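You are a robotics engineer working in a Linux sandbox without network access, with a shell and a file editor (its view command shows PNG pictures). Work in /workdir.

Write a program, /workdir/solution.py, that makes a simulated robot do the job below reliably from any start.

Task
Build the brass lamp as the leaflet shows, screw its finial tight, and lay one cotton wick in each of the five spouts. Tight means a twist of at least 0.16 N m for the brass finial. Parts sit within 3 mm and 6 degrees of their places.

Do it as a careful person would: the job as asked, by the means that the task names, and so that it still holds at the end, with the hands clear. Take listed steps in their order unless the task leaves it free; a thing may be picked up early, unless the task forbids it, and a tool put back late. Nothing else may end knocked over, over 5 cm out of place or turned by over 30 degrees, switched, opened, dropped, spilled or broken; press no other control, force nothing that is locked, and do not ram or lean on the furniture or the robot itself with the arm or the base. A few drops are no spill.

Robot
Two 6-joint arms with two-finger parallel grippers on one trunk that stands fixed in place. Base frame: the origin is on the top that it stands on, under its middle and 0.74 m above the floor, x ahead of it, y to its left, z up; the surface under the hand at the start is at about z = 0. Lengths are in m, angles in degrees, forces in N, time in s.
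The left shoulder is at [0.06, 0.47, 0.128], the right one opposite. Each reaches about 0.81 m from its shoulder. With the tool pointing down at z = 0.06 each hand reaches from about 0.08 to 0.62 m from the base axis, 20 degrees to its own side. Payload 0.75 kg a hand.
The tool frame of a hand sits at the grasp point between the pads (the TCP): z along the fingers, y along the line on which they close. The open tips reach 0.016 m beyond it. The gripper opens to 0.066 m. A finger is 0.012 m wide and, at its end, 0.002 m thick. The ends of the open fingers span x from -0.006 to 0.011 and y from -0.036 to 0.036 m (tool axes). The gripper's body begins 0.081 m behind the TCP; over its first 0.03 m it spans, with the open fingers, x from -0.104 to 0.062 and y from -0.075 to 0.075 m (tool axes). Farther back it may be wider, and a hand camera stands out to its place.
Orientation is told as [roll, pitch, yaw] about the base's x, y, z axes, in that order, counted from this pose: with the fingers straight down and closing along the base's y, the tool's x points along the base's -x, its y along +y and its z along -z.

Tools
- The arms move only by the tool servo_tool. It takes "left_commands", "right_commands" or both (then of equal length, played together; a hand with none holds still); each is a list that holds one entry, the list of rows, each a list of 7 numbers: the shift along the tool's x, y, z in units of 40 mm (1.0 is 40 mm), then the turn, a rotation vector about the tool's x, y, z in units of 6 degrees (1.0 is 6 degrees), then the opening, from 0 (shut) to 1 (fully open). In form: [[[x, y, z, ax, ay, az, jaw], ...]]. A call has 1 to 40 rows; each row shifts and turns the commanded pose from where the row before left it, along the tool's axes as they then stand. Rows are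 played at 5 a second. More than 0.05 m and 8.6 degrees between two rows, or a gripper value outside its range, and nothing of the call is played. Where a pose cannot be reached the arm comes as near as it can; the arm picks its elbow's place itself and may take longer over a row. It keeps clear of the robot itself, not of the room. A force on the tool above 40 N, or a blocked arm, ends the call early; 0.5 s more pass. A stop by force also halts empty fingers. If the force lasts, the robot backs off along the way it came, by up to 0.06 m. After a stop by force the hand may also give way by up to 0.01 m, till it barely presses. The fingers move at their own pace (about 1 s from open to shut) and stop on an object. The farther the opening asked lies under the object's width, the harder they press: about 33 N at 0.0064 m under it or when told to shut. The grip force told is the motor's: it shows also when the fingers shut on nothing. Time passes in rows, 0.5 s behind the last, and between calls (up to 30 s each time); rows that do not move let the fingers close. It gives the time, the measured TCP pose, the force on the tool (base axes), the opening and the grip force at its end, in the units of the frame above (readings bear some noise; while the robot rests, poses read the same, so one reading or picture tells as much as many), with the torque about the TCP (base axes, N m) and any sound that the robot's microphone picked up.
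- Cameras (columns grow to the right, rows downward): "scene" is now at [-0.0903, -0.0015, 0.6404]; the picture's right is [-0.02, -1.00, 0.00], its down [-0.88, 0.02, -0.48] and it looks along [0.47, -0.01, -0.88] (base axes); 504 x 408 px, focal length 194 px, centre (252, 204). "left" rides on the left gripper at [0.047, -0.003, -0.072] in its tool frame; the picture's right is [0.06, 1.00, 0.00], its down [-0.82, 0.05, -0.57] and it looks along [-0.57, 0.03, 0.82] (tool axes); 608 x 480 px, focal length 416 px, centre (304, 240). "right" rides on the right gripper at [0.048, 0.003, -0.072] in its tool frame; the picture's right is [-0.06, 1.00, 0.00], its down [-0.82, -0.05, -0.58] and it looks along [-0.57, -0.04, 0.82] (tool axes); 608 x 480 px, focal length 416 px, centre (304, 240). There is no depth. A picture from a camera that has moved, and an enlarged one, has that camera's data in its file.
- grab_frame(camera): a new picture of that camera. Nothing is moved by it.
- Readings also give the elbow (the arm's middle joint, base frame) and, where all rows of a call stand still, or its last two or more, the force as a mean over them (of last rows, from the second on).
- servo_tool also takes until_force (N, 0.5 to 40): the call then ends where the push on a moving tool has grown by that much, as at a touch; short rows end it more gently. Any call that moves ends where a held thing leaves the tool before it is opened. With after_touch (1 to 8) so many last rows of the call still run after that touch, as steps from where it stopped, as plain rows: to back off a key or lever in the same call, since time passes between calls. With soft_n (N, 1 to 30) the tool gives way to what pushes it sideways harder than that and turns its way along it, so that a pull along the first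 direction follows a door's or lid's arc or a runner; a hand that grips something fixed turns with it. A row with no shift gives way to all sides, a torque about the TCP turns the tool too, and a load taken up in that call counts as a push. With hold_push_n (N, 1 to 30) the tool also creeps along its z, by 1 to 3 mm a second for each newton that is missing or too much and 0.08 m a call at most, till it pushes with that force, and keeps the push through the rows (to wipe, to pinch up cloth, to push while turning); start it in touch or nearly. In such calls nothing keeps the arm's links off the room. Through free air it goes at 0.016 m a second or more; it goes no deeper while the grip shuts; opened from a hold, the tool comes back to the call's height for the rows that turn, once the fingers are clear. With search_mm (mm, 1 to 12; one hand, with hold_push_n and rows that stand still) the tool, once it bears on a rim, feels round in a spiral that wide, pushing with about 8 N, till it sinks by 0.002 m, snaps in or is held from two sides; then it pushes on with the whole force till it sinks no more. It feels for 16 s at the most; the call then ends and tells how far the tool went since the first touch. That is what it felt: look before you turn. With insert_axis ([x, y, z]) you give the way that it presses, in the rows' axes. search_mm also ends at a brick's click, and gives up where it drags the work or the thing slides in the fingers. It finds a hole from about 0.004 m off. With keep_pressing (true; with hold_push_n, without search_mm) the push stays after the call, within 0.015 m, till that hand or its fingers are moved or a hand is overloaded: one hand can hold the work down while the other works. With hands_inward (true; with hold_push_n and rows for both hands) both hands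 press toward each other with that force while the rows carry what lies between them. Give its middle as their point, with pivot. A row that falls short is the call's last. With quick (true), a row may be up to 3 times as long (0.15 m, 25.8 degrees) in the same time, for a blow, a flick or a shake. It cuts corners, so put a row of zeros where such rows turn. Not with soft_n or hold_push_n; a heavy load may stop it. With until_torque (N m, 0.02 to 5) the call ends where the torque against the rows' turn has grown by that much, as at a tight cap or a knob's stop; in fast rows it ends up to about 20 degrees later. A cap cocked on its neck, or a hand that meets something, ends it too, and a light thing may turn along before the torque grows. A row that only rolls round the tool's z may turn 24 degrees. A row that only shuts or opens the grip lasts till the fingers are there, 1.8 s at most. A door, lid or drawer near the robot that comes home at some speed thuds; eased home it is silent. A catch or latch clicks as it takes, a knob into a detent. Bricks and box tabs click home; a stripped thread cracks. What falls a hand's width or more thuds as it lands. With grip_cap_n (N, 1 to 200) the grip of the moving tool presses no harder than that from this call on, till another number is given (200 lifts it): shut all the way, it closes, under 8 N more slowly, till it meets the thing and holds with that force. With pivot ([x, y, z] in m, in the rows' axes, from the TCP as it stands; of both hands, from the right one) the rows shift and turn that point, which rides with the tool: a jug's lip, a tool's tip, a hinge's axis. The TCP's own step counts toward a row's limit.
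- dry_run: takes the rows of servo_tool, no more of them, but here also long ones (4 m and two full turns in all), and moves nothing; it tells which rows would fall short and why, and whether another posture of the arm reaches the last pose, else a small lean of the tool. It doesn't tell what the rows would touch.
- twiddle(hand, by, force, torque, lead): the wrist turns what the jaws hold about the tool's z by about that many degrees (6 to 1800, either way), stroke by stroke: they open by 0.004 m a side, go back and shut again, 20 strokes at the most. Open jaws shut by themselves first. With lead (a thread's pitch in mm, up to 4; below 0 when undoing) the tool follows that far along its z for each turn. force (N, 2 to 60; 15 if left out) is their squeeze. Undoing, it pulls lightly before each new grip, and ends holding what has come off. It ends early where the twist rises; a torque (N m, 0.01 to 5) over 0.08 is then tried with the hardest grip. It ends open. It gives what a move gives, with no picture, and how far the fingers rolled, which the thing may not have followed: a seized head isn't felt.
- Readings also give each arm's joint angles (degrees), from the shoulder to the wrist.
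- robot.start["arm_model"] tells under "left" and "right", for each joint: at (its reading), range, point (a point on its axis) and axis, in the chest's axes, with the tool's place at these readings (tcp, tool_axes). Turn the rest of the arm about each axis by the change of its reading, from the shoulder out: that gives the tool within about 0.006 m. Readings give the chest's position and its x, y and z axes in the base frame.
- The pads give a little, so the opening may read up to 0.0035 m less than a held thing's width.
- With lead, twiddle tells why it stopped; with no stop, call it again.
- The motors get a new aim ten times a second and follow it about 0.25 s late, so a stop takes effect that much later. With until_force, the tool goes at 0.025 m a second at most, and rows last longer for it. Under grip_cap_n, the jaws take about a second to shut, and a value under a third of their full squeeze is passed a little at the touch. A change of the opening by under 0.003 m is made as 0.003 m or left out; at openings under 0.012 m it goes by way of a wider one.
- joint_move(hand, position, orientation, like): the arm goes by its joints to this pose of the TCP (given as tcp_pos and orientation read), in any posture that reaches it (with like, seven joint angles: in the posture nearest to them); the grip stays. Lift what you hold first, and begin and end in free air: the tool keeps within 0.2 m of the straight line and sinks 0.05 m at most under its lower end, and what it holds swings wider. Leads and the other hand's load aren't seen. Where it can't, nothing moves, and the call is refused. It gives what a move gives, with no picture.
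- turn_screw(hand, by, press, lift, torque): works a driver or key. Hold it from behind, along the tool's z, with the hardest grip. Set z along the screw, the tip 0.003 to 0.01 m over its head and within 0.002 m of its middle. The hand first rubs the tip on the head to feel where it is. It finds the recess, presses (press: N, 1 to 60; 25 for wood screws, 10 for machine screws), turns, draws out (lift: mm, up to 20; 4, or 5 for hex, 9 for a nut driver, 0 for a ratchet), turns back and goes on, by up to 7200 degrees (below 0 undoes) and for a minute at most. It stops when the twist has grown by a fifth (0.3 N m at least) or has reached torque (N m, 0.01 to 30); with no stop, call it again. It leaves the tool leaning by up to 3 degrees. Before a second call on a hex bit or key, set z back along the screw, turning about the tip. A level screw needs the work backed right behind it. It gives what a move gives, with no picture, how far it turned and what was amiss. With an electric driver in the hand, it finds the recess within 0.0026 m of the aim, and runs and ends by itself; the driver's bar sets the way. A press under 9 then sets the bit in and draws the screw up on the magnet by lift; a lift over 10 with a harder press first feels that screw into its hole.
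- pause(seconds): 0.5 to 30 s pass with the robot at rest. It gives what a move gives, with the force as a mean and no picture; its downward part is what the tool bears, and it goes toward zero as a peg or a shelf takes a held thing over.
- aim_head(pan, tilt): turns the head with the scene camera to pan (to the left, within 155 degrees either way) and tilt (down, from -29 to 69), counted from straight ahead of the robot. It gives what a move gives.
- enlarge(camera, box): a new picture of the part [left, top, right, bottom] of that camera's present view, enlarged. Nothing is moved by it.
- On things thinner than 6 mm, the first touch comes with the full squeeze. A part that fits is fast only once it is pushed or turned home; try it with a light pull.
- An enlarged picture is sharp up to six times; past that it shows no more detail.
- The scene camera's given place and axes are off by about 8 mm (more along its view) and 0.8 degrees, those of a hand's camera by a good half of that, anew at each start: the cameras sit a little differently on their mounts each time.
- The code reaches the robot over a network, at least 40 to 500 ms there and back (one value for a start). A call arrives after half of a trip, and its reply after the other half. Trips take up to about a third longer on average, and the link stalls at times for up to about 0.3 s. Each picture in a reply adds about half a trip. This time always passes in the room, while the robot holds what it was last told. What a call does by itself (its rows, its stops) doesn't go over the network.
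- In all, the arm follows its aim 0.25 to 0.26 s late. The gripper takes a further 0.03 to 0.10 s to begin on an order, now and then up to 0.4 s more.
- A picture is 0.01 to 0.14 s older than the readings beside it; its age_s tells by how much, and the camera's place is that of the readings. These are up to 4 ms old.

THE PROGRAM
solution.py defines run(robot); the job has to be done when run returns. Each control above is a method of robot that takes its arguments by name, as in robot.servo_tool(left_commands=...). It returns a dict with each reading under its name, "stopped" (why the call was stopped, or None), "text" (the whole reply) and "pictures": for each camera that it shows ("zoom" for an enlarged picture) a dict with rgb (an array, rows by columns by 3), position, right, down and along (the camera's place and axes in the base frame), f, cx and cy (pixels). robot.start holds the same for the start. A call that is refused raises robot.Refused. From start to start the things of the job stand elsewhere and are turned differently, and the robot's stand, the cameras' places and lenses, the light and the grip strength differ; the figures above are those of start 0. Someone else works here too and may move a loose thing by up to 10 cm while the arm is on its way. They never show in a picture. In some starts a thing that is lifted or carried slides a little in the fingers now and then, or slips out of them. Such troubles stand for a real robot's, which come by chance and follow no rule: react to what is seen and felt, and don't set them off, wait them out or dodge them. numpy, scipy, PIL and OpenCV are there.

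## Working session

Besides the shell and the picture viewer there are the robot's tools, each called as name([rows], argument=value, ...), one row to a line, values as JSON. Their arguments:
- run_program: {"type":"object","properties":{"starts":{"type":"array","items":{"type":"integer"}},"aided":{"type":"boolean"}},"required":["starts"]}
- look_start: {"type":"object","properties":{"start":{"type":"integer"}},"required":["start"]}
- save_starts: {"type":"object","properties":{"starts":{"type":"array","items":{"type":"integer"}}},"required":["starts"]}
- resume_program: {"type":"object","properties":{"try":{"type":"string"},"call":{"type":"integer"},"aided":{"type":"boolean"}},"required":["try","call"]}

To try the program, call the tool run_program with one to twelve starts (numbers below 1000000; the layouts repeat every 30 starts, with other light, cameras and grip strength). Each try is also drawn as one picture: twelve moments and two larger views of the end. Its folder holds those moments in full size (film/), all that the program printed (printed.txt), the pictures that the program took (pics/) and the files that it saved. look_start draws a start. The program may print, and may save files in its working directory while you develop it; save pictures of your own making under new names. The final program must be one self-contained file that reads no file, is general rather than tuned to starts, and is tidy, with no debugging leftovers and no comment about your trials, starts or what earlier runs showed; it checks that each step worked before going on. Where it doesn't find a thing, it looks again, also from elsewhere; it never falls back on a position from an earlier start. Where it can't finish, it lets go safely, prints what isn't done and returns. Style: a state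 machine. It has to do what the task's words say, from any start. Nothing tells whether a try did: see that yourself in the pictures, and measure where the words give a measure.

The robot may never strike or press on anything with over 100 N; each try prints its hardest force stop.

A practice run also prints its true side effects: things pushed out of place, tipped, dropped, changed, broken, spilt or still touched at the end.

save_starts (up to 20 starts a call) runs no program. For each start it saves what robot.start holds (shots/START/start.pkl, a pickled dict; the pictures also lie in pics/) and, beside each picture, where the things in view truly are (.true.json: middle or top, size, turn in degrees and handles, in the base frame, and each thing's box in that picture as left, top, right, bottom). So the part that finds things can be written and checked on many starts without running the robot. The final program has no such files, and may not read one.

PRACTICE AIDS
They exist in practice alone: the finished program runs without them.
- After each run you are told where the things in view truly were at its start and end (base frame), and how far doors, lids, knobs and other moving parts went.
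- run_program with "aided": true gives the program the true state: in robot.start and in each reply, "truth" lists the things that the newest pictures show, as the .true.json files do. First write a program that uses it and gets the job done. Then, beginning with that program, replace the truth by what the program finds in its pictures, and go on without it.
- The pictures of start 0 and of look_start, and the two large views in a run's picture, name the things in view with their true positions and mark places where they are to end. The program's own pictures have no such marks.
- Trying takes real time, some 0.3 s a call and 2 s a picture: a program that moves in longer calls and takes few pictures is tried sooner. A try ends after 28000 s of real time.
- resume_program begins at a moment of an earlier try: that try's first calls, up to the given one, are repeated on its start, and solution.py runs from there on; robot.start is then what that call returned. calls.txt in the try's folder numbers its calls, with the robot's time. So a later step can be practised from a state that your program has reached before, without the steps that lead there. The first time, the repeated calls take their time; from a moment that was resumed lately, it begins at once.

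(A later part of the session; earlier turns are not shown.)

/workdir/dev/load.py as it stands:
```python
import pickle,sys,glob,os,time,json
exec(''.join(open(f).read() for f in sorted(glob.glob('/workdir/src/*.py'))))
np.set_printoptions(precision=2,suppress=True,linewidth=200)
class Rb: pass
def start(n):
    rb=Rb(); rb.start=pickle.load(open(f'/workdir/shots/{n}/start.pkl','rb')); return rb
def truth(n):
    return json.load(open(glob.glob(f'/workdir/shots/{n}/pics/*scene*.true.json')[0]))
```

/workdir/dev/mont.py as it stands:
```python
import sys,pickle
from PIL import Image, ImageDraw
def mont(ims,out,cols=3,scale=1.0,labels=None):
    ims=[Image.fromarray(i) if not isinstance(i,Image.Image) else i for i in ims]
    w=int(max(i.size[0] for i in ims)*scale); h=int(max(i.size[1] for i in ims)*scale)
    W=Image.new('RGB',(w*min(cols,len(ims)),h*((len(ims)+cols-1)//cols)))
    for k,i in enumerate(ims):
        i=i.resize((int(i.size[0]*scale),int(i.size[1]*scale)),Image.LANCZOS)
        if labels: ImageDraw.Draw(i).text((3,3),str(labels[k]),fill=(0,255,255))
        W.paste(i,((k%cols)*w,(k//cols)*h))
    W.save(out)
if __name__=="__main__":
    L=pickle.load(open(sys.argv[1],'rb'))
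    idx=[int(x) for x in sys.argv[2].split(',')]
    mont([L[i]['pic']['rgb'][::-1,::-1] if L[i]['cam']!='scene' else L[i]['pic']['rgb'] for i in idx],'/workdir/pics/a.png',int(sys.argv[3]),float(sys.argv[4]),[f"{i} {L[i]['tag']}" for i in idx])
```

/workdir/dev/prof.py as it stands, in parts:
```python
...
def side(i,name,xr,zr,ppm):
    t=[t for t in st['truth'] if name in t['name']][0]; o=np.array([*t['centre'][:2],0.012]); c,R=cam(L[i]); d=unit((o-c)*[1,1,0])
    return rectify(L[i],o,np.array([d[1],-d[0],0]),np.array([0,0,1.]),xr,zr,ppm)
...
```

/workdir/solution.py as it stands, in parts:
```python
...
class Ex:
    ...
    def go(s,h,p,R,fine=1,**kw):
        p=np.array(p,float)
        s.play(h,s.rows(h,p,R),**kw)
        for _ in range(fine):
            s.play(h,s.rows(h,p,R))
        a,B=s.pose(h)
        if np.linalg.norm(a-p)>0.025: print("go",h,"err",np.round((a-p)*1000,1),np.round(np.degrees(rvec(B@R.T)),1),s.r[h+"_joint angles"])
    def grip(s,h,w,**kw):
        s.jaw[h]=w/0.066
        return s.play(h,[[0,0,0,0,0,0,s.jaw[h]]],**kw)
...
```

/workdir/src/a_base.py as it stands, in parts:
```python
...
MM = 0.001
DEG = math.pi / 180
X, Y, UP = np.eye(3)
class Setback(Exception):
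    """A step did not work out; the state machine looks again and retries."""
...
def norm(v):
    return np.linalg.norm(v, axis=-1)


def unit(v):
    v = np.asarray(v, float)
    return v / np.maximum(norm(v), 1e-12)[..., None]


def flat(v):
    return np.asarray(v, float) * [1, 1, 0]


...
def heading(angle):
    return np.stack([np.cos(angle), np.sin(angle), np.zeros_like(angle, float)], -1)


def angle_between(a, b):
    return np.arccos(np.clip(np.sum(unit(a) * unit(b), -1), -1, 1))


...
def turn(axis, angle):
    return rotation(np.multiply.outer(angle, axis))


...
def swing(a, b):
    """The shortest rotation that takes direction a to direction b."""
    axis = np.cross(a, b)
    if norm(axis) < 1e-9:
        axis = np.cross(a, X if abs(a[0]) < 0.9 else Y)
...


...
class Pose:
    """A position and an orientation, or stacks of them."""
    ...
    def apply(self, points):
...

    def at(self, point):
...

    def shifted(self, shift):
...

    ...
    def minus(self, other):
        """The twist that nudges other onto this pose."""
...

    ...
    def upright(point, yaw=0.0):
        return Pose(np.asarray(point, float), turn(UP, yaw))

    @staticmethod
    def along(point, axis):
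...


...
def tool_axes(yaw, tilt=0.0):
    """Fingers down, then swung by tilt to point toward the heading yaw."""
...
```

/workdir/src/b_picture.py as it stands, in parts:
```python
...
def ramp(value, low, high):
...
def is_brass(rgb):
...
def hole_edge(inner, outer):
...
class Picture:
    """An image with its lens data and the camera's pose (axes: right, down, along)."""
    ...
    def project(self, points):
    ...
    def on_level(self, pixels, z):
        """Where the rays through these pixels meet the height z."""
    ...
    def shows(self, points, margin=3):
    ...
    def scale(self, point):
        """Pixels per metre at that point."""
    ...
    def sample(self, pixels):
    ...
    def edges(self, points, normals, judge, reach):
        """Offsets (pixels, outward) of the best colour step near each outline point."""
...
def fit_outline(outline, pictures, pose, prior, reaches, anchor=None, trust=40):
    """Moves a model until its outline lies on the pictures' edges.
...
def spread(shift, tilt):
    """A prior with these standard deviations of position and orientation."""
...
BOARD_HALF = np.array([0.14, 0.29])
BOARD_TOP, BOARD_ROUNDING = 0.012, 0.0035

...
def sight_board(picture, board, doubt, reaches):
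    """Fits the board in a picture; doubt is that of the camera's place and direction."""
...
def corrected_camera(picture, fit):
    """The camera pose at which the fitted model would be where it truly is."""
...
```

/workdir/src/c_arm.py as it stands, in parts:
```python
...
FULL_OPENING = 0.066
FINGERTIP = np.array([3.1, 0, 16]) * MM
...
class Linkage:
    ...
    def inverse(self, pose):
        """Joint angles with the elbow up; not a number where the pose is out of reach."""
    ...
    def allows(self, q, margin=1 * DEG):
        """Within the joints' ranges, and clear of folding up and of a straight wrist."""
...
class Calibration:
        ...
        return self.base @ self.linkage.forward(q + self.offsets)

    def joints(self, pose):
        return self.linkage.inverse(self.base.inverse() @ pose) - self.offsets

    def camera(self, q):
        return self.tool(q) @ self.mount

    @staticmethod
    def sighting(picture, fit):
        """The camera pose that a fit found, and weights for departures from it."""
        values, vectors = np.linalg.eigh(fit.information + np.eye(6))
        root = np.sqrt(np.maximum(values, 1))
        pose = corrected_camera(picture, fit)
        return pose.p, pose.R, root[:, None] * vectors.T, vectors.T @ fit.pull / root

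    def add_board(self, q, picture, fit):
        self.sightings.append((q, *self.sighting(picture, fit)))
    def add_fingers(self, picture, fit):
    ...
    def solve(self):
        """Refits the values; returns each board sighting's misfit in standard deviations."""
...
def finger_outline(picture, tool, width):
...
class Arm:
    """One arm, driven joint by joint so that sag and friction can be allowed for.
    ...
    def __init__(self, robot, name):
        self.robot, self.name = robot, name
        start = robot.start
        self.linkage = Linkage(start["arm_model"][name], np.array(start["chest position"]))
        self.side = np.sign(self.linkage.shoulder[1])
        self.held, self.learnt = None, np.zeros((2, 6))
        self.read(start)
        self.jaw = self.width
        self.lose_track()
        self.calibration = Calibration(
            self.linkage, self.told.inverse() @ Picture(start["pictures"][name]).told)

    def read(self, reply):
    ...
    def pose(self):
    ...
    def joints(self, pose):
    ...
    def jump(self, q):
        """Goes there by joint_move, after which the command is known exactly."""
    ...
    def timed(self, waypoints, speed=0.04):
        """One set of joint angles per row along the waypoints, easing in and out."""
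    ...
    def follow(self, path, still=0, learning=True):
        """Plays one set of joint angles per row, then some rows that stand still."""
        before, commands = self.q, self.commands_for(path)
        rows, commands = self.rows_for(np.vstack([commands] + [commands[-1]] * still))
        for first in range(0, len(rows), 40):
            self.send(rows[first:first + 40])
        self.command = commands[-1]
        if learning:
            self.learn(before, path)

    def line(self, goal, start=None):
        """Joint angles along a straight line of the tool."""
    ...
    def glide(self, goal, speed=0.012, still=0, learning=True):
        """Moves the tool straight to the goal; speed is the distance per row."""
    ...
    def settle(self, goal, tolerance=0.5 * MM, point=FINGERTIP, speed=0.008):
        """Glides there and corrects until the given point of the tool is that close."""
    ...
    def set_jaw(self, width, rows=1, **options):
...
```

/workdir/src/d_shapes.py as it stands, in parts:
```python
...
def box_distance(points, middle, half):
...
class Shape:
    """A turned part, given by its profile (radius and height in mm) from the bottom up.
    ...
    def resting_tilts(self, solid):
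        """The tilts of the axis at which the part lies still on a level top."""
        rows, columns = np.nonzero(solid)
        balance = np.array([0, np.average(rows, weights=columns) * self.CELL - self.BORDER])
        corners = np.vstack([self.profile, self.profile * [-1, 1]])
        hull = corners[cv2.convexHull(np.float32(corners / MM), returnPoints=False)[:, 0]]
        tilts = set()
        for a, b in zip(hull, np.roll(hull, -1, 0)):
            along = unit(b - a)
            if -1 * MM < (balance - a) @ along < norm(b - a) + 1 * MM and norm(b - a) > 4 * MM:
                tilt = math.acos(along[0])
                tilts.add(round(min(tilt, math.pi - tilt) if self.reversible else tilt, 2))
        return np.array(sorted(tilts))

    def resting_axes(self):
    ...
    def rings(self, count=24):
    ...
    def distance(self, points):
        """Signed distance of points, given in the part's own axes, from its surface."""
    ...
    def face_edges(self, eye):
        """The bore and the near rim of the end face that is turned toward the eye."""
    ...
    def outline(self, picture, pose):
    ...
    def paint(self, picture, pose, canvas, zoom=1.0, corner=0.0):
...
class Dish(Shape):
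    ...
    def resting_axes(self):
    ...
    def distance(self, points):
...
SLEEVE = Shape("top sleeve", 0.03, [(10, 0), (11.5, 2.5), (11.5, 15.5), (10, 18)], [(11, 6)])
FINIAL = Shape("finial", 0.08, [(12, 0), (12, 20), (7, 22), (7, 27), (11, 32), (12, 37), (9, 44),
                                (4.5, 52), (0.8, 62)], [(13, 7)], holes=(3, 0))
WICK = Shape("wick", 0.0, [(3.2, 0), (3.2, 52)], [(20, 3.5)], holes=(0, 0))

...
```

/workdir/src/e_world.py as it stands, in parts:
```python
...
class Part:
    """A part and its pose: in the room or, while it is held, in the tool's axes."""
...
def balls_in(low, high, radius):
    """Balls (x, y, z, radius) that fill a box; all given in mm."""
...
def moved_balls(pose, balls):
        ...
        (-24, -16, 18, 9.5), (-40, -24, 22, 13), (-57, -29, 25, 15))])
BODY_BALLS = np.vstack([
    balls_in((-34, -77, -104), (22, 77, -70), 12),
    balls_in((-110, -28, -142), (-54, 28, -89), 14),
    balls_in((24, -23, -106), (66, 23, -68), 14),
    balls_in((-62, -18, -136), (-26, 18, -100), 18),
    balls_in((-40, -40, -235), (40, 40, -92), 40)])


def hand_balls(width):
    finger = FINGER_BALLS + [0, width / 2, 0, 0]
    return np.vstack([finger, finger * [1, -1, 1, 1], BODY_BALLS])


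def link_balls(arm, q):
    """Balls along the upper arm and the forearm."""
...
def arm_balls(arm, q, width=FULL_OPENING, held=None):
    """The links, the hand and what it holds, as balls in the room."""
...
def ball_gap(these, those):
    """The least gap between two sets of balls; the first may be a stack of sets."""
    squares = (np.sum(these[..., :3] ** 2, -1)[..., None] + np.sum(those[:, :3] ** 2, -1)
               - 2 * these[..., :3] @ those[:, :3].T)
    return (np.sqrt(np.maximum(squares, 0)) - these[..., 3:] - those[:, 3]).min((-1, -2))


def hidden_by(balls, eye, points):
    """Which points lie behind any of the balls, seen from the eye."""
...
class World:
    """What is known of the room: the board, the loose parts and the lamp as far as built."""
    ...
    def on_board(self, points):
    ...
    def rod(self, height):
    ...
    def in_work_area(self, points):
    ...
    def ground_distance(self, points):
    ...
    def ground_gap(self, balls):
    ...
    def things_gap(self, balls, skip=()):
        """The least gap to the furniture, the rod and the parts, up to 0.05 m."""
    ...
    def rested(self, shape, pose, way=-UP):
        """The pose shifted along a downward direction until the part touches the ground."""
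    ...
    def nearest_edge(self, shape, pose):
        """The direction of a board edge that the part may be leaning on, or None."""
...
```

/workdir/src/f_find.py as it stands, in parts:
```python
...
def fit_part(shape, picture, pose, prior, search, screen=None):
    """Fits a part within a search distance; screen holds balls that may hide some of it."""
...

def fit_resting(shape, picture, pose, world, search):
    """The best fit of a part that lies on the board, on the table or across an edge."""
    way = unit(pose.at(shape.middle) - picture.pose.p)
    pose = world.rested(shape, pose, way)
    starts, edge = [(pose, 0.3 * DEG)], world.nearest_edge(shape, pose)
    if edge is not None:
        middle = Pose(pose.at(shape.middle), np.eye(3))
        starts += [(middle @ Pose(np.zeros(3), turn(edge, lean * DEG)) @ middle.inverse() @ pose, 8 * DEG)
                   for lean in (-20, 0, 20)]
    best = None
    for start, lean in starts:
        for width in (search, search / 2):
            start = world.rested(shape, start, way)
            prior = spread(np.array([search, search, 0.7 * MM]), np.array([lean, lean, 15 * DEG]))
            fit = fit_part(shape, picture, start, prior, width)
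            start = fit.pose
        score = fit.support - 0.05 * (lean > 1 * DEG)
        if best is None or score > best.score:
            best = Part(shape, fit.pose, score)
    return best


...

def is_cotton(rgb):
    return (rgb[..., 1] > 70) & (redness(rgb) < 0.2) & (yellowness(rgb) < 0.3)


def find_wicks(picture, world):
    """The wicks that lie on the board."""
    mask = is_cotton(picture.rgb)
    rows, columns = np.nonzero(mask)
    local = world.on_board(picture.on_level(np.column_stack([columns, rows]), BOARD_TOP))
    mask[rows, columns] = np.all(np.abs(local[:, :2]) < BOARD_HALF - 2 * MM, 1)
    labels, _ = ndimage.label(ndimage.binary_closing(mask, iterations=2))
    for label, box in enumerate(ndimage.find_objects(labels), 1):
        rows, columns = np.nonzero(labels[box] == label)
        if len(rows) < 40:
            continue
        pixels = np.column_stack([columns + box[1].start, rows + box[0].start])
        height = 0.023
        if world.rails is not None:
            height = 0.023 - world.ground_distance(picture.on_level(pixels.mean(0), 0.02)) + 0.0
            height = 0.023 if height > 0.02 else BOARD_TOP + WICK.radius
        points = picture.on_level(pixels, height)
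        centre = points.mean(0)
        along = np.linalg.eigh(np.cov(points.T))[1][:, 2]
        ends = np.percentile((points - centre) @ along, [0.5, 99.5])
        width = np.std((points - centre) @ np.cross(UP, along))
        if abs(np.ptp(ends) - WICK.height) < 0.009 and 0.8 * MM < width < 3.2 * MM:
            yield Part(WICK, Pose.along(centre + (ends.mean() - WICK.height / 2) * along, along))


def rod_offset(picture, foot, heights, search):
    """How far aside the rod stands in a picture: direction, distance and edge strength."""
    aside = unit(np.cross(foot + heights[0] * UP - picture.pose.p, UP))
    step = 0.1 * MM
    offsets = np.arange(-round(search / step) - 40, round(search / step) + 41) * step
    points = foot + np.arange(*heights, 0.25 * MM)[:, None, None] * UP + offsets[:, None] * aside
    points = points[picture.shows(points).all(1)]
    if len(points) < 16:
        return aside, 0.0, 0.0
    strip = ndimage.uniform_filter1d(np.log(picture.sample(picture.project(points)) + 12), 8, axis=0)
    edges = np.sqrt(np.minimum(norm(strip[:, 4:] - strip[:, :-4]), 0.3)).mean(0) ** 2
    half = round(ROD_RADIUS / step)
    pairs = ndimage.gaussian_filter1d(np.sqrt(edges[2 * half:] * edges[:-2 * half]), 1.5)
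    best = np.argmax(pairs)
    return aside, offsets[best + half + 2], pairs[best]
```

View /workdir/pics/a.png

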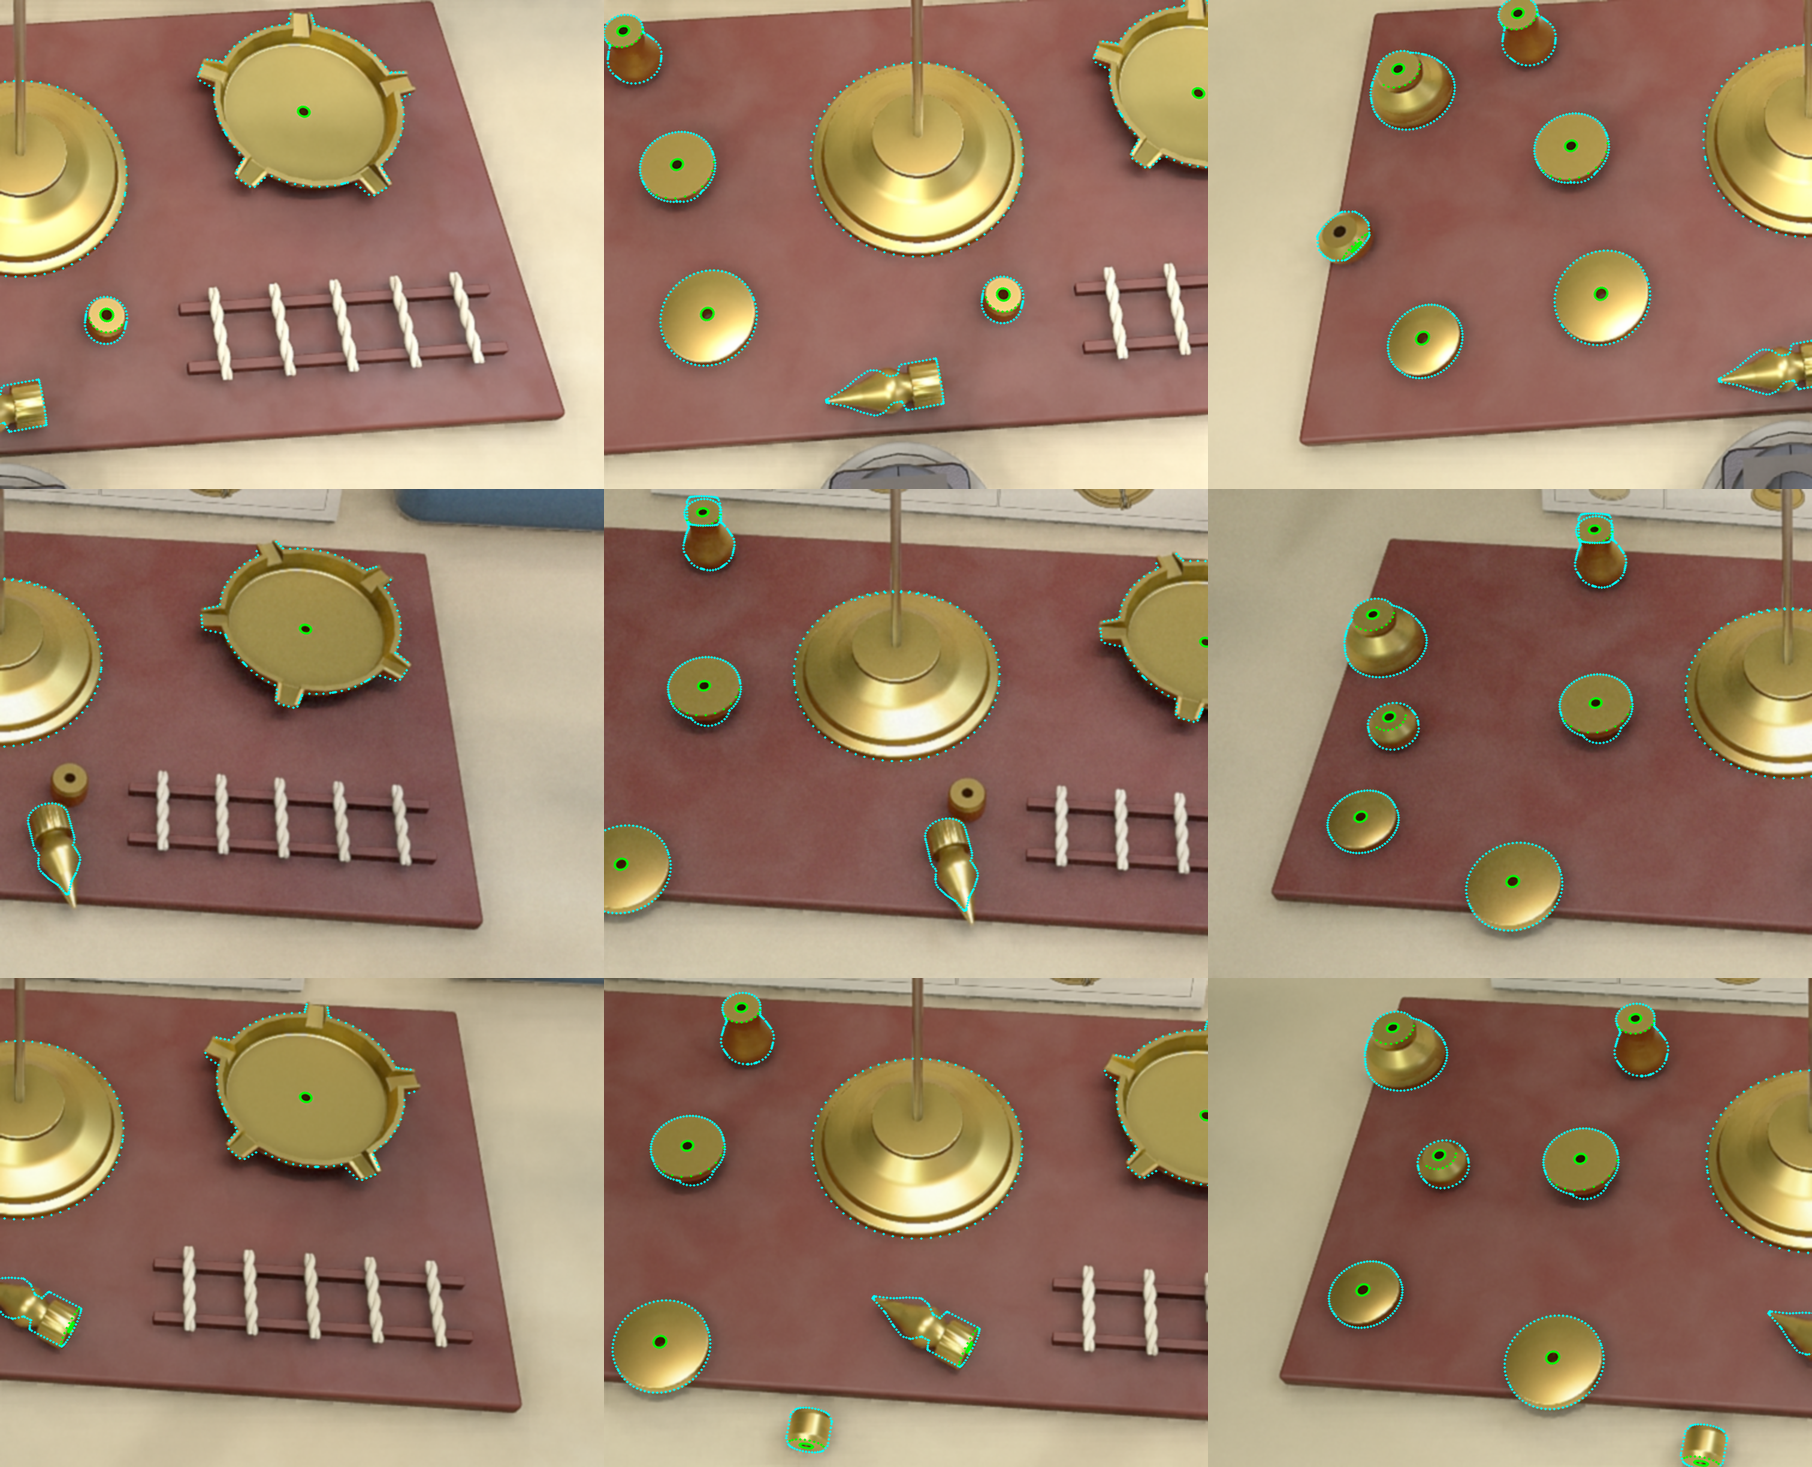

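```bash
cd /workdir/dev; cat > rect.py <<'E'
def rectify(p,pose,shape,ppm=8,xr=None,zr=None,grid=True):
    eye=pose.inverse().at(p.pose.p); ex=unit(np.cross(UP,flat(eye))); xr=xr or shape.radius*1000+6; zr=zr or (-8,shape.height*1000+8)
    xs=np.arange(-xr,xr,1/ppm)+0.5/ppm; zs=np.arange(zr[1],zr[0],-1/ppm)-0.5/ppm
    P=pose.apply((xs[None,:,None]*ex+zs[:,None,None]*UP).reshape(-1,3)/1000)
    im=p.sample(p.project(P).reshape(len(zs),len(xs),2)); im=(255*(im/255)**0.7).astype(np.uint8); ov=im.copy()
    for x in range(-100,100,5): k=int((x+xr)*ppm); cv2.line(ov,(k,0),(k,im.shape[0]),(0,255,255) if x%10==0 else (0,120,255),1)
    for z in range(-50,100,5):
        k=int((zr[1]-z)*ppm); cv2.line(ov,(0,k),(im.shape[1],k),(0,255,255) if z%10==0 else (0,120,255),1)
    if grid: im=cv2.addWeighted(im,0.8,ov,0.2,0)
    for z in range(-50,100,10): cv2.putText(im,str(z),(1,int((zr[1]-z)*ppm)-1),0,0.35,(255,255,255))
    E=pose.at(np.zeros(3)); n=pose.R@unit(flat(eye))
    for pts,nn,j in shape.outline(p,pose):
        r=pts-p.pose.p; Q=p.pose.p+r*(((E-p.pose.p)@n)/(r@n))[:,None]; Q=(Q-pose.p)@pose.R*1000
        for q in Q: cv2.circle(im,(int((q@ex+xr)*ppm*8),int((zr[1]-q[2])*ppm*8)),9,(255,0,255),-1,cv2.LINE_AA,3)
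    return im
E
cat > t13.py <<'E'
exec(open('/workdir/dev/t7.py').read().split("if __name__")[0]); exec(open('rect.py').read())
C=[]
for n in (0,13,11):
    LL=pickle.load(open(f'../runs/007_start{n}/log.pkl','rb')); t=[t for t in truth(n)['things'] if 'finial' in t['name']][0]; rb=start(n); print(t)
    ax=heading(t['yaw']*DEG-math.pi/2); pose=Pose.along(np.array(t['centre'])-0.031*ax,ax)
    for h in('left','right'):
        a=Arm(rb,h); a.calibration.set(pickle.load(open(f'cal2_{n}_{h}.pkl','rb')))
        for l in [l for l in LL[:-1] if l['cam']==h and l['tag']=='cal']:
            p=Picture(l['pic']); p.pose=a.calibration.camera(a.linkage.inverse(p.told@a.calibration.told_mount.inverse()))
            if p.shows(np.array([pose.p,pose.at([0,0,.062])]),20).all() and abs(unit(p.pose.p-t['centre'])@ax)<0.35 and is_brass(p.sample(p.project(np.array([t['centre']]))))[0]>0.5: C.append((p.scale(pose.p),p,pose))
C.sort(key=lambda c:-c[0]); print([int(c[0]) for c in C])
mont([rectify(c[1],c[2],FINIAL) for c in C[:6]],'../pics/a.png',6,1)
E
python t13.py
```

```text
{'name': 'brass finial', 'centre': [0.081, 0.006, 0.024], 'size': [0.024, 0.024, 0.062], 'yaw': -174.0, 'tilt': 89, 'foot_top_z': [0.011, 0.037], 'box': [241, 241, 261, 250]}
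{'name': 'brass finial', 'centre': [0.2, 0.017, 0.024], 'size': [0.024, 0.024, 0.062], 'yaw': 153.0, 'tilt': 89, 'foot_top_z': [0.011, 0.037], 'box': [249, 263, 268, 277]}
{'name': 'brass finial', 'centre': [0.23, -0.018, 0.024], 'size': [0.024, 0.024, 0.062], 'yaw': -73.0, 'tilt': 89, 'foot_top_z': [0.011, 0.037], 'box': [264, 231, 273, 250]}
[2114, 1879, 1624, 1570, 1504, 1420, 1418, 1418, 1359, 1358, 1354, 1339, 1316, 1313, 1310, 1310, 1277, 1268, 1211, 1181, 1179, 1168, 1139, 1137, 1087, 1075, 1042, 1041, 978, 971, 953, 909]
```

View /workdir/pics/a.png

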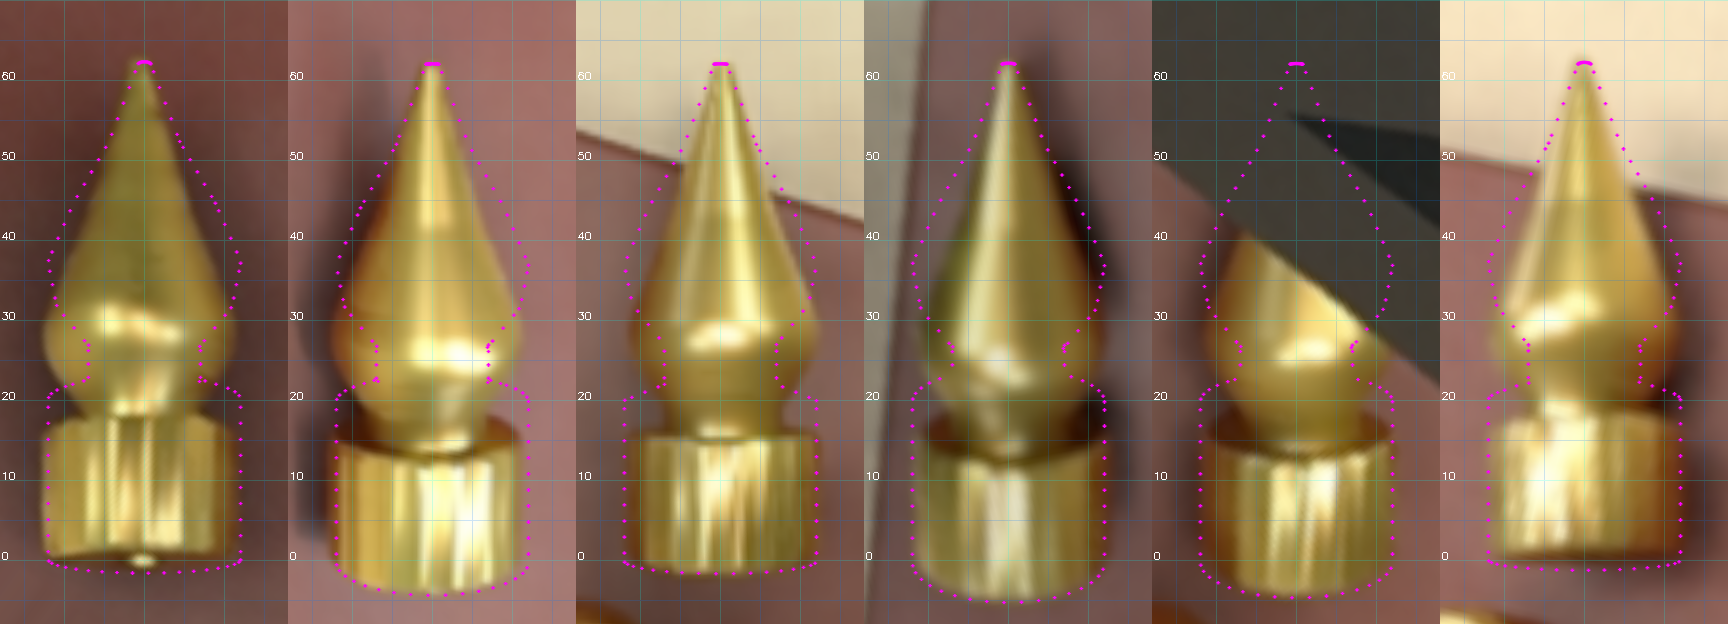

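```bash
cd /workdir; python - <<'E'
s=open('src/d_shapes.py').read()
a=s.index('FINIAL = Shape('); b=s.index('WICK = Shape(')
s=s[:a]+'''FINIAL = Shape("finial", 0.08, [(11.8, 0), (11.8, 16), (7, 16.1), (7, 18.5), (10.3, 23.5), (11.7, 28),
                                (9.8, 34.5), (6.3, 44), (0.9, 62)], [(9, 6)], holes=(3, 0))
'''+s[b:]
s=s.replace("norm(b - a) > 4 * MM","norm(b - a) > 5.5 * MM")
open('src/d_shapes.py','w').write(s)
s=open('src/f_find.py').read()
a=s.index("def fit_resting"); b=s.index("def is_cotton")
s=s[:a]+'''def bore_shows(shape, picture, pose):
    """How plainly a dark bore shows where the pose has one (0 to 1)."""
    for points, _, judge in shape.face_edges(pose.inverse().at(picture.pose.p)):
        if judge is hole_edge:
            rim = pose.apply(points)
            inner, outer = (picture.sample(picture.project(rim.mean(0) + size * (rim - rim.mean(0))))
                            for size in (0.5, 1.6))
            return hole_edge(inner, outer).mean()
    return 0.0


def fit_resting(shape, picture, pose, world, search):
    """The best fit of a part that lies on the board, on the table or across an edge."""
    way = unit(pose.at(shape.middle) - picture.pose.p)
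    starts, edge = [(pose, 0.3 * DEG)], world.nearest_edge(shape, world.rested(shape, pose, way))
    if edge is not None:
        middle = Pose(pose.at(shape.middle), np.eye(3))
        starts += [(middle @ Pose(np.zeros(3), turn(edge, lean * DEG)) @ middle.inverse() @ pose, 6 * DEG)
                   for lean in (0, -20, 20)]
    fits = []
    for pose, lean in starts:
        prior = spread(np.array([search, search, 0.7 * MM]), np.array([lean, lean, 15 * DEG]))
        for width in (search, search / 3):
            fit = fit_part(shape, picture, world.rested(shape, pose, way), prior, width)
            pose = fit.pose
        fits.append(Part(shape, pose, fit.support + 0.15 * bore_shows(shape, picture, pose)
                         - 0.07 * (lean > 1 * DEG)))
        if fits[0].score > 0.95:
            break
    return max(fits, key=lambda part: part.score)


def brass_blobs(picture, world, known):
    """The brass areas of the work area, less the known parts: (corner, mask, spot) of each."""
    mask = is_brass(picture.rgb) > 0.5
    for part in known:
        mask &= part.shape.paint(picture, part.pose, np.zeros(mask.shape, np.uint8)) == 0
    rows, columns = np.nonzero(mask)
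    mask[rows, columns] = world.in_work_area(picture.on_level(np.column_stack([columns, rows]), 0.02))
    labels, _ = ndimage.label(ndimage.binary_opening(ndimage.binary_fill_holes(mask), iterations=2))
    for label, box in enumerate(ndimage.find_objects(labels), 1):
        corner, blob = np.array([box[1].start, box[0].start]), labels[box] == label
        yield corner, blob, picture.on_level(corner + np.argwhere(blob).mean(0)[::-1], 0.025)


def match_silhouettes(picture, corner, blob, spot, shapes):
    """The shapes and resting poses whose silhouettes best match a brass area."""
    scale = picture.scale(spot)
    zoom, border, area = min(1.0, 700 / scale), int(0.012 * scale), blob.sum() / scale ** 2
    padded = cv2.resize(np.pad(blob, border).astype(np.float32), None, fx=zoom, fy=zoom,
                        interpolation=cv2.INTER_AREA)
    matches = []
    for shape in shapes:
        half = int(1.35 * math.hypot(shape.radius, shape.height / 2) * scale * zoom) + 4
        for axes in shape.resting_axes() if area > shape.radius * shape.height else ():
            pose = Pose(spot - axes @ shape.middle, axes)
            inside = shape.paint(picture, pose, np.zeros((2 * half + 1,) * 2, np.uint8), zoom,
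                                 picture.project(spot) - half / zoom)
            around = cv2.dilate(inside, np.ones((5, 5), np.uint8)) - inside
            kernel = inside / inside.sum() - 0.6 * around / max(around.sum(), 1)
            response = cv2.filter2D(padded, -1, kernel, borderType=cv2.BORDER_CONSTANT)
            _, score, _, place = cv2.minMaxLoc(response)
            middle = picture.on_level((np.array(place) + 0.5) / zoom - 0.5 + corner - border, 0.025)
            matches.append(Part(shape, pose.shifted(middle - spot), score + 0.04 * (axes[2, 2] > 0.99)))
    kept = []
    for match in sorted(matches, key=lambda match: -match.score):
        if match.score > max(0.55, kept[0].score - 0.15 if kept else 0) and len(kept) < 6 and all(
                other.shape is not match.shape or angle_between(match.pose.axis, other.pose.axis) > 0.7
                for other in kept):
            kept.append(match)
    return kept


def recognise(pictures, shapes, world, known=()):
    """Finds at most one part of each shape among the brass things in these pictures."""
    found = []
    for least in (0.8, 0.68, 0.58):
        missing = [shape for shape in shapes if all(part.shape is not shape for part in found)]
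        candidates, spots = [], []
        for picture in pictures if missing else ():
            for corner, blob, spot in brass_blobs(picture, world, [*known, *found]):
                whole = corner.min() > 1 and np.all(corner + blob.shape[::-1] < picture.size - 1)
                if any(norm(spot - other) < 0.01 for other in spots) or (least > 0.7 and not whole):
                    continue
                spots += [spot] * bool(whole)
                for match in match_silhouettes(picture, corner, blob, spot, missing):
                    part = fit_resting(match.shape, picture, match.pose, world, 4 * MM)
                    part.score = 0.6 * part.score + 0.4 * match.score
                    candidates.append((part, picture))
        for part, picture in sorted(candidates, key=lambda entry: -entry[0].score):
            taken, own = np.zeros((2, *picture.rgb.shape[:2]), np.uint8)
            for other in found:
                other.shape.paint(picture, other.pose, taken)
            part.shape.paint(picture, part.pose, own)
            if (part.score > least and (own & taken).sum() < 0.4 * own.sum()
                    and all(other.shape is not part.shape for other in found)):
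                found.append(part)
    return found


'''+s[b:]
a=s.index("        height = 0.023\n"); b=s.index("        points = picture.on_level(pixels, height)")
s=s[:a]+'''        on_rails = world.rails is None or world.ground_distance(picture.on_level(pixels.mean(0), 0.02)) < MM
        height = (RAIL_TOP if on_rails else BOARD_TOP) + WICK.radius
'''+s[b:]
s=s.replace('''    mask = is_cotton(picture.rgb)
''','''    mask = is_cotton(picture.rgb) & ~ndimage.binary_dilation(
        ndimage.binary_opening(is_brass(picture.rgb) > 0.5, iterations=2), iterations=2)
''')
s=s.replace("and 0.8 * MM < width < 3.2 * MM:","and 1.1 * MM < width < 3 * MM:")
open('src/f_find.py','w').write(s)
s=open('src/b_picture.py').read()
s=s.replace("BOARD_TOP, BOARD_ROUNDING = 0.012, 0.0035","BOARD_TOP, BOARD_ROUNDING, RAIL_TOP = 0.012, 0.0035, 0.02")
open('src/b_picture.py','w').write(s)
E
cd dev; python t12.py | cut -c1-150
```

```text
foot [  0.   179.91]; bell piece [  0.   116.88 179.91]; large collar [0.]; vase piece [  0.    99.12 179.91]; small collar [0.]; stem bead [ 0.   49.
[519, 925, 916, 908]
0.7242980003356934 3.269416332244873
   oil dish 0.99 [-0.55  4.92 -0.58] tilt 0 0
   foot 0.89 [  0.36   0.88 -92.25] tilt 0 0
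   bell piece 1.04 [0.04 0.17 0.03] tilt 0 0
   vase piece 1.03 [-0.01  0.12 -0.46] tilt 0 0
   flared piece 1.00 [ 0.29  0.19 -0.56] tilt 0 0
   stem bead 0.98 [ 0.07  0.27 -0.1 ] tilt 0 0
   small collar 0.98 [ 0.15  0.09 -0.59] tilt 0 0
   large collar 0.97 [ 0.18  0.11 -0.69] tilt 0 0
   top sleeve 0.96 [-0.04  0.16 -0.11] tilt 0 0
   finial 0.82 [ 0.49  0.5  -0.33] tilt 91 89
[array([ 117., -267.,   23.]), array([ 117., -232.,   23.]), array([ 117., -197.,   23.]), array([ 117., -162.,   23.]), array([ 117., -127.,   23.])]
[array([ 117., -267.,   23.]), array([ 117., -232.,   23.]), array([ 117., -197.,   23.]), array([ 117., -162.,   23.]), array([ 117., -127.,   23.])]
[array([167., -36.,  23.]), array([ 117., -162.,   23.]), array([ 117., -127.,   23.])]
[]
[579, 1017, 1029, 1029]
0.8623628616333008 2.816321849822998
   oil dish 0.95 [-2.7  -1.97 -0.49] tilt 0 0
   foot 0.89 [  0.51   0.42 -92.14] tilt 0 0
   large collar 1.01 [ 0.68  1.26 -0.66] tilt 0 0
   flared piece 1.00 [ 0.42  0.86 -0.48] tilt 0 0
   bell piece 0.99 [ 0.16  0.2  -0.04] tilt 0 0
   vase piece 0.99 [ 0.11  0.48 -0.51] tilt 0 0
   top sleeve 0.96 [ 0.19  0.94 -0.06] tilt 0 0
   small collar 0.96 [ 0.8   0.91 -0.58] tilt 0 0
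   stem bead 0.91 [ 0.05  0.78 -0.04] tilt 0 0
   finial 0.72 [-1.49  2.57  4.14] tilt 82 89
[array([267., -76.,  23.]), array([ 267., -111.,   23.]), array([ 268., -147.,   23.]), array([ 267., -182.,   23.]), array([ 267., -217.,   23.])]
[array([267., -76.,  23.]), array([ 267., -111.,   23.]), array([ 267., -146.,   23.]), array([ 267., -182.,   23.]), array([ 267., -217.,   23.])]
[array([315.,  13.,  23.]), array([267., -76.,  23.]), array([ 267., -111.,   23.]), array([ 267., -146.,   23.])]
[]
[556, 980, 989, 1003]
0.7512843608856201 4.151238441467285
   oil dish 0.97 [-0.22  4.01 -0.53] tilt 0 0
   foot 0.86 [ -0.18   0.71 -92.14] tilt 0 0
   bell piece 1.01 [-0.2   0.09 -0.02] tilt 0 0
   large collar 0.99 [ 0.05  0.84 -0.64] tilt 0 0
   vase piece 0.99 [-0.3   0.16 -0.44] tilt 0 0
   flared piece 0.96 [ 0.03  0.54 -0.5 ] tilt 0 0
   small collar 0.95 [ 0.02  0.66 -0.55] tilt 0 0
   stem bead 0.91 [-0.05  0.5  -0.06] tilt 0 0
   top sleeve 0.78 [-0.59  0.32  0.43] tilt 90 90
   finial 0.76 [ 0.66  0.83 -0.5 ] tilt 91 89
[array([217., -77.,  23.]), array([ 217., -112.,   23.]), array([ 217., -147.,   23.]), array([ 217., -182.,   23.]), array([ 217., -217.,   23.])]
[array([217., -77.,  23.]), array([ 217., -112.,   23.]), array([ 217., -147.,   23.]), array([ 217., -182.,   23.]), array([ 217., -217.,   23.])]
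[array([266.,  12.,  23.]), array([217., -77.,  23.]), array([ 217., -112.,   23.])]
[]
```

```bash
cd /workdir; python - <<'E'
s=open('src/f_find.py').read()
s=s.replace('''        if abs(np.ptp(ends) - WICK.height) < 0.009 and 1.1 * MM < width < 3 * MM:
''','''        if (abs(np.ptp(ends) - WICK.height) < 0.009 and 1.1 * MM < width < 3 * MM
                and norm(flat(centre - world.foot.pose.p)) > FOOT.radius):
''')
s=s.replace('''def rod_offset(picture, foot, heights, search):''','''def rod_offset(picture, foot, heights, search, screen):''')
s=s.replace('''    points = points[picture.shows(points).all(1)]
''','''    points = points[picture.shows(points).all(1)
                    & ~hidden_by(screen, picture.pose.p, points[:, len(offsets) // 2])]
''')
open('src/f_find.py','w').write(s)
s=open('src/e_world.py').read()
s=s.replace('''BODY_BALLS = np.vstack([
''','''BODY_BALLS = np.vstack([
''').replace('''    balls_in((-62, -18, -136), (-26, 18, -100), 18),
    balls_in((-40, -40, -235), (40, 40, -92), 40)])
''','''    balls_in((-62, -18, -136), (-26, 18, -100), 18)])
WRIST_BALLS = balls_in((-38, -38, -235), (38, 38, -95), 38)
''').replace("finger * [1, -1, 1, 1], BODY_BALLS])","finger * [1, -1, 1, 1], BODY_BALLS, WRIST_BALLS])")
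s=s.replace('''    """The least gap between two sets of balls; the first may be a stack of sets."""
    squares = (np.sum(these[..., :3] ** 2, -1)[..., None] + np.sum(those[:, :3] ** 2, -1)
               - 2 * these[..., :3] @ those[:, :3].T)
    return (np.sqrt(np.maximum(squares, 0)) - these[..., 3:] - those[:, 3]).min((-1, -2))
''','''    """The least gap between two sets of balls, or between stacks of such sets."""
    those = np.swapaxes(those, -1, -2)
    squares = (np.sum(these[..., :3] ** 2, -1, keepdims=True) - 2 * these[..., :3] @ those[..., :3, :]
               + np.sum(those[..., :3, :] ** 2, -2, keepdims=True))
    return (np.sqrt(np.maximum(squares, 0)) - these[..., 3:] - those[..., 3:, :]).min((-1, -2))


def own_gap(arm, q):
    """The gap between the hand's body and the arm that carries it."""
    return ball_gap(link_balls(arm, q)[..., :-1, :], moved_balls(arm.calibration.tool(q), BODY_BALLS))
''')
open('src/e_world.py','w').write(s)
s=open('src/a_base.py').read()
s=s.replace('''    @staticmethod
    def upright(''','''    def flattened(self):
        """As a plain list of poses, whatever the shape of the stack."""
        shape = np.broadcast_shapes(self.p.shape[:-1], self.R.shape[:-2])
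        return Pose(np.broadcast_to(self.p, shape + (3,)).reshape(-1, 3),
                    np.broadcast_to(self.R, shape + (3, 3)).reshape(-1, 3, 3))

    @staticmethod
    def stack(poses):
        return Pose(np.array([pose.p for pose in poses]), np.array([pose.R for pose in poses]))

    @staticmethod
    def upright(''')
s=s.replace('''        return Pose(np.asarray(point, float), turn(UP, yaw))
''','''        return Pose(point + np.zeros(np.shape(yaw) + (3,)), turn(UP, yaw))
''')
open('src/a_base.py','w').write(s)
E
cat > src/g_plan.py <<'E'
# ---------------------------------------------------------------------------- planning

def posture_cost(arm, q):
    """Low for postures in which the arm moves freely and precisely, infinite if forbidden."""
    _, _, elbow, forearm, wrist, hand = np.moveaxis(np.abs(q) / DEG, -1, 0)
    cost = (2 * ramp(wrist, 35, 11) + ramp(wrist, 112, 124) + 2 * ramp(elbow, 30, 8)
            + 2 * ramp(elbow, 140, 156) + (forearm / 90) ** 2 + ramp(hand, 130, 171))
    return np.where(arm.linkage.allows(q, 4 * DEG), cost, np.inf)


def rate(world, arm, stages, width=FULL_OPENING, skip=(), others=None, room=1 * MM):
    """The cost of passing the tool through the stages, each a list of candidate poses.

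    It is infinite where a pose is out of reach or leaves less than room to something.
    """
    q = np.stack([arm.joints(stage) for stage in stages], 1)
    cost = posture_cost(arm, q).max(1)
    cost[np.abs(np.diff(q, axis=1)).max((1, 2), initial=0) > 70 * DEG] = np.inf
    for stage in range(len(stages)):
        left = np.nonzero(np.isfinite(cost))[0]
        for some in np.array_split(left, 1 + len(left) // 300) if len(left) else ():
            balls = arm_balls(arm, q[some, stage], width)
            gap = np.minimum(world.things_gap(balls, skip), own_gap(arm, q[some, stage]) + room + 0.008)
            if others is not None:
                gap = np.minimum(gap, ball_gap(balls, others) - 0.012)
            clear = (gap > room) & (world.ground_gap(balls) > room / 2)
            cost[some] += np.where(clear, 3 * ramp(gap, room + 0.012, room) / len(stages), np.inf)
    return cost


def backed_off(tool, distance=0.05):
    """The pose from which the tool approaches a grasp, and to which it withdraws."""
    return tool.shifted(distance * (0.15 * UP - tool.axis))


def opening_for(width):
    return min(FULL_OPENING, width + 0.018)


@dataclass
class Transfer:
    """How an arm takes a part (grip: the tool in the part's axes) and where it lets it go."""
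    cost: float
    arm: Arm
    part: Part
    grip: Pose
    width: float
    goal: Pose


def plan_transfer(world, arms, part, goals, goal_costs, hover, tilts):
    """The cheapest way to bring a part to one of the goals, coming down from the height hover."""
    shape, best = part.shape, None
    grasps = [(grip, width) for grip, width in shape.grasps(np.radians(tilts))
              if np.min(shape.distance(grip.apply(hand_balls(width + 3 * MM)[:, :3]))
                        - hand_balls(width)[:, 3]) > -0.5 * MM]
    grips, width = Pose.stack([grip for grip, _ in grasps]), max(width for _, width in grasps)
    turns = Pose.upright(np.zeros(3), shape.spins())
    if shape.reversible:
        over = Pose(shape.height * UP, turn(X, math.pi)) @ turns
        turns = Pose(np.vstack([turns.p, over.p]), np.vstack([turns.R, over.R]))
    picks = (part.pose @ turns @ grips[:, None]).flattened()
    askew = (np.maximum(np.abs(picks.R[:, 2, 1]) - abs(grips.R[0, 2, 1]), 0) / 0.3) ** 2
    for arm in arms:
        stages = [picks, backed_off(picks, 0.025), backed_off(picks), picks.shifted(0.04 * UP)]
        pick_costs = askew + rate(world, arm, stages, opening_for(width), [part])
        pick_costs = pick_costs.reshape(len(grasps), -1)
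        for index in np.argsort(pick_costs.min(1)):
            cost = pick_costs[index].min()
            if cost >= (best.cost if best else np.inf):
                break
            places = goals @ grips[index]
            above = places.shifted(np.outer(hover - goals.p[:, 2], UP))
            stages = [places, Pose((places.p + above.p) / 2, places.R), above]
            costs = cost + goal_costs + rate(world, arm, stages, width + 0.008, [part])
            costs += (np.maximum(np.abs(places.R[:, 2, 1]) - abs(grips.R[0, 2, 1]), 0) / 0.2) ** 2
            if costs.min() < (best.cost if best else np.inf):
                taken = turns[np.argmin(pick_costs[index])]
                best = Transfer(costs.min(), arm, part, taken @ grips[index], width,
                                goals[np.argmin(costs)] @ taken.inverse())
    return best


def plan_threading(world, arms, part):
    """To the rod; where the hand can't follow all the way, the part slides the rest."""
    slides = np.array([1, 10, 20, 30, 40, 55])[:, None] * MM
    spins = np.arange(0, 360, 10) * DEG
    goals = Pose.upright(world.rod(SEATS[part.shape] + slides[..., None]), spins).flattened()
    return plan_transfer(world, arms, part, goals, (goals.p[:, 2] - SEATS[part.shape]) / 0.012,
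                         ROD_TOP + 0.025, range(-30, 61, 5))


def free_spots(world, part, count=10):
    """Places on the board with plenty of room, the roomiest and most central first."""
    grid = np.stack(np.meshgrid(np.arange(-0.1, 0.091, 0.03), np.arange(-0.24, 0.241, 0.03), BOARD_TOP), -1)
    spots = world.board.apply(grid.reshape(-1, 3))
    size = max(part.shape.radius, part.shape.height / 2) + 0.01
    balls = np.column_stack([spots + 0.015 * UP, np.full(len(spots), size)])[:, None]
    gap = np.minimum(world.things_gap(balls, [part]), box_distance(world.on_board(spots), *world.rails) - size)
    cost = 2 * ramp(gap, 0.045, 0) + norm(flat(spots - world.foot.pose.p)) / 0.15
    order = [index for index in np.argsort(cost) if gap[index] > 0]
    chosen = []
    for index in order:
        if len(chosen) < count and all(norm(spots[index] - spots[other]) > 0.05 for other in chosen):
            chosen.append(index)
    return spots[chosen], cost[chosen]


def plan_standing(world, arms, part):
    """To a free place on the board, upright."""
    spots, costs = free_spots(world, part)
    goals = Pose.upright(spots[:, None], np.arange(0, 360, 20) * DEG).flattened()
    return plan_transfer(world, arms, part, goals, np.repeat(costs, 18), 0.06, range(-60, 71, 5))


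def plan_laying(world, arms, part):
    """To a free place, on its side with its top toward a shoulder, where it is easily stood up."""
    shape, goals, goal_costs = part.shape, [], []
    tilt = shape.rests[np.argmin(np.abs(shape.rests - math.pi / 2))]
    for spot, cost in zip(*free_spots(world, part)):
        toward = min((arm.linkage.shoulder - spot for arm in arms), key=norm)
        for yaw in math.atan2(toward[1], toward[0]) + np.array([-30, 30]) * DEG:
            for spin in (0, math.pi):
                axes = turn(UP, yaw) @ turn(Y, tilt) @ turn(UP, spin)
                goals.append(world.rested(shape, Pose(spot + 0.03 * UP - axes @ shape.middle, axes)))
                goal_costs.append(cost)
    return plan_transfer(world, arms, part, Pose.stack(goals), np.array(goal_costs), 0.07,
                         range(-170, 181, 10))


def viewpoints(arm, targets, yaws, tilts, distances, dip=0.0):
    """Tool poses whose camera has a target at dip beyond its middle, away from the fingers."""
    mount = arm.calibration.mount
    offsets = mount.p + np.outer(distances, turn(Y, dip) @ mount.axis)
    axes = tool_axes(np.radians(yaws)[:, None], np.radians(tilts)).reshape(-1, 1, 3, 3)
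    return Pose(np.reshape(targets, (-1, 1, 1, 3)) - (axes @ offsets[..., None])[..., 0], axes).flattened()


def plan_calibration(world, arm, count=7):
    """Postures that look at the board's corners and edges and differ as much as they can."""
    spots = np.array([[-1, 1, 0], [1, 1, 0], [-1, 0.4, 0], [1, 0.3, 0]]) * [*BOARD_HALF, 0] * [1, arm.side, 1]
    poses = viewpoints(arm, world.board.apply(spots), range(0, 360, 20), (-10, 10, 30, 45), (0.2, 0.3), 8 * DEG)
    cost = rate(world, arm, [poses], room=0.035)
    cost[poses.p[:, 2] < 0.08] = np.inf
    q = arm.joints(poses[cost < min(cost.min() + 2.5, 1e3)])
    chosen = [arm.q]
    for _ in range(count if len(q) else 0):
        apart = norm((q[:, None] - np.array(chosen)) * [1.5, 1.5, 1, 1, 1, 0.5]).min(1)
        chosen.append(q[np.argmax(apart)])
    tour, chosen = chosen[:1], chosen[1:]
    while chosen:
        tour.append(chosen.pop(np.argmin(norm(np.array(chosen) - tour[-1]))))
    return tour[1:]


def plan_watching(world, arm, target, points, others, screen, unlike):
    """A posture from which the camera sees the points at the rod's tip from the side.

    others are balls to keep clear of, screen those that may hide the points, and unlike is
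    a direction of view that this one should cross.
    """
    poses = viewpoints(arm, target, range(0, 360, 10), (46, 56), (0.19, 0.23), 8 * DEG)
    poses = Pose(np.vstack([poses.p, arm.pose.p]), np.vstack([poses.R, arm.pose.R[None]]))
    cost = rate(world, arm, [poses], others=others, room=0.008)
    cameras = poses @ arm.calibration.mount
    cost[-1] = cost[-1] - 1 if angle_between(cameras.axis[-1], target - cameras.p[-1]) < 12 * DEG \
        and norm(target - cameras.p[-1]) < 0.25 and cameras.p[-1, 2] < target[2] + 0.08 else np.inf
    for index in np.nonzero(np.isfinite(cost))[0]:
        eye = cameras.p[index]
        crossing = norm(np.cross(unit(flat(target - eye)), unit(flat(unlike))))
        cost[index] += 5 * hidden_by(screen, eye, points).mean() + 8 * ramp(crossing, 0.95, 0.4)
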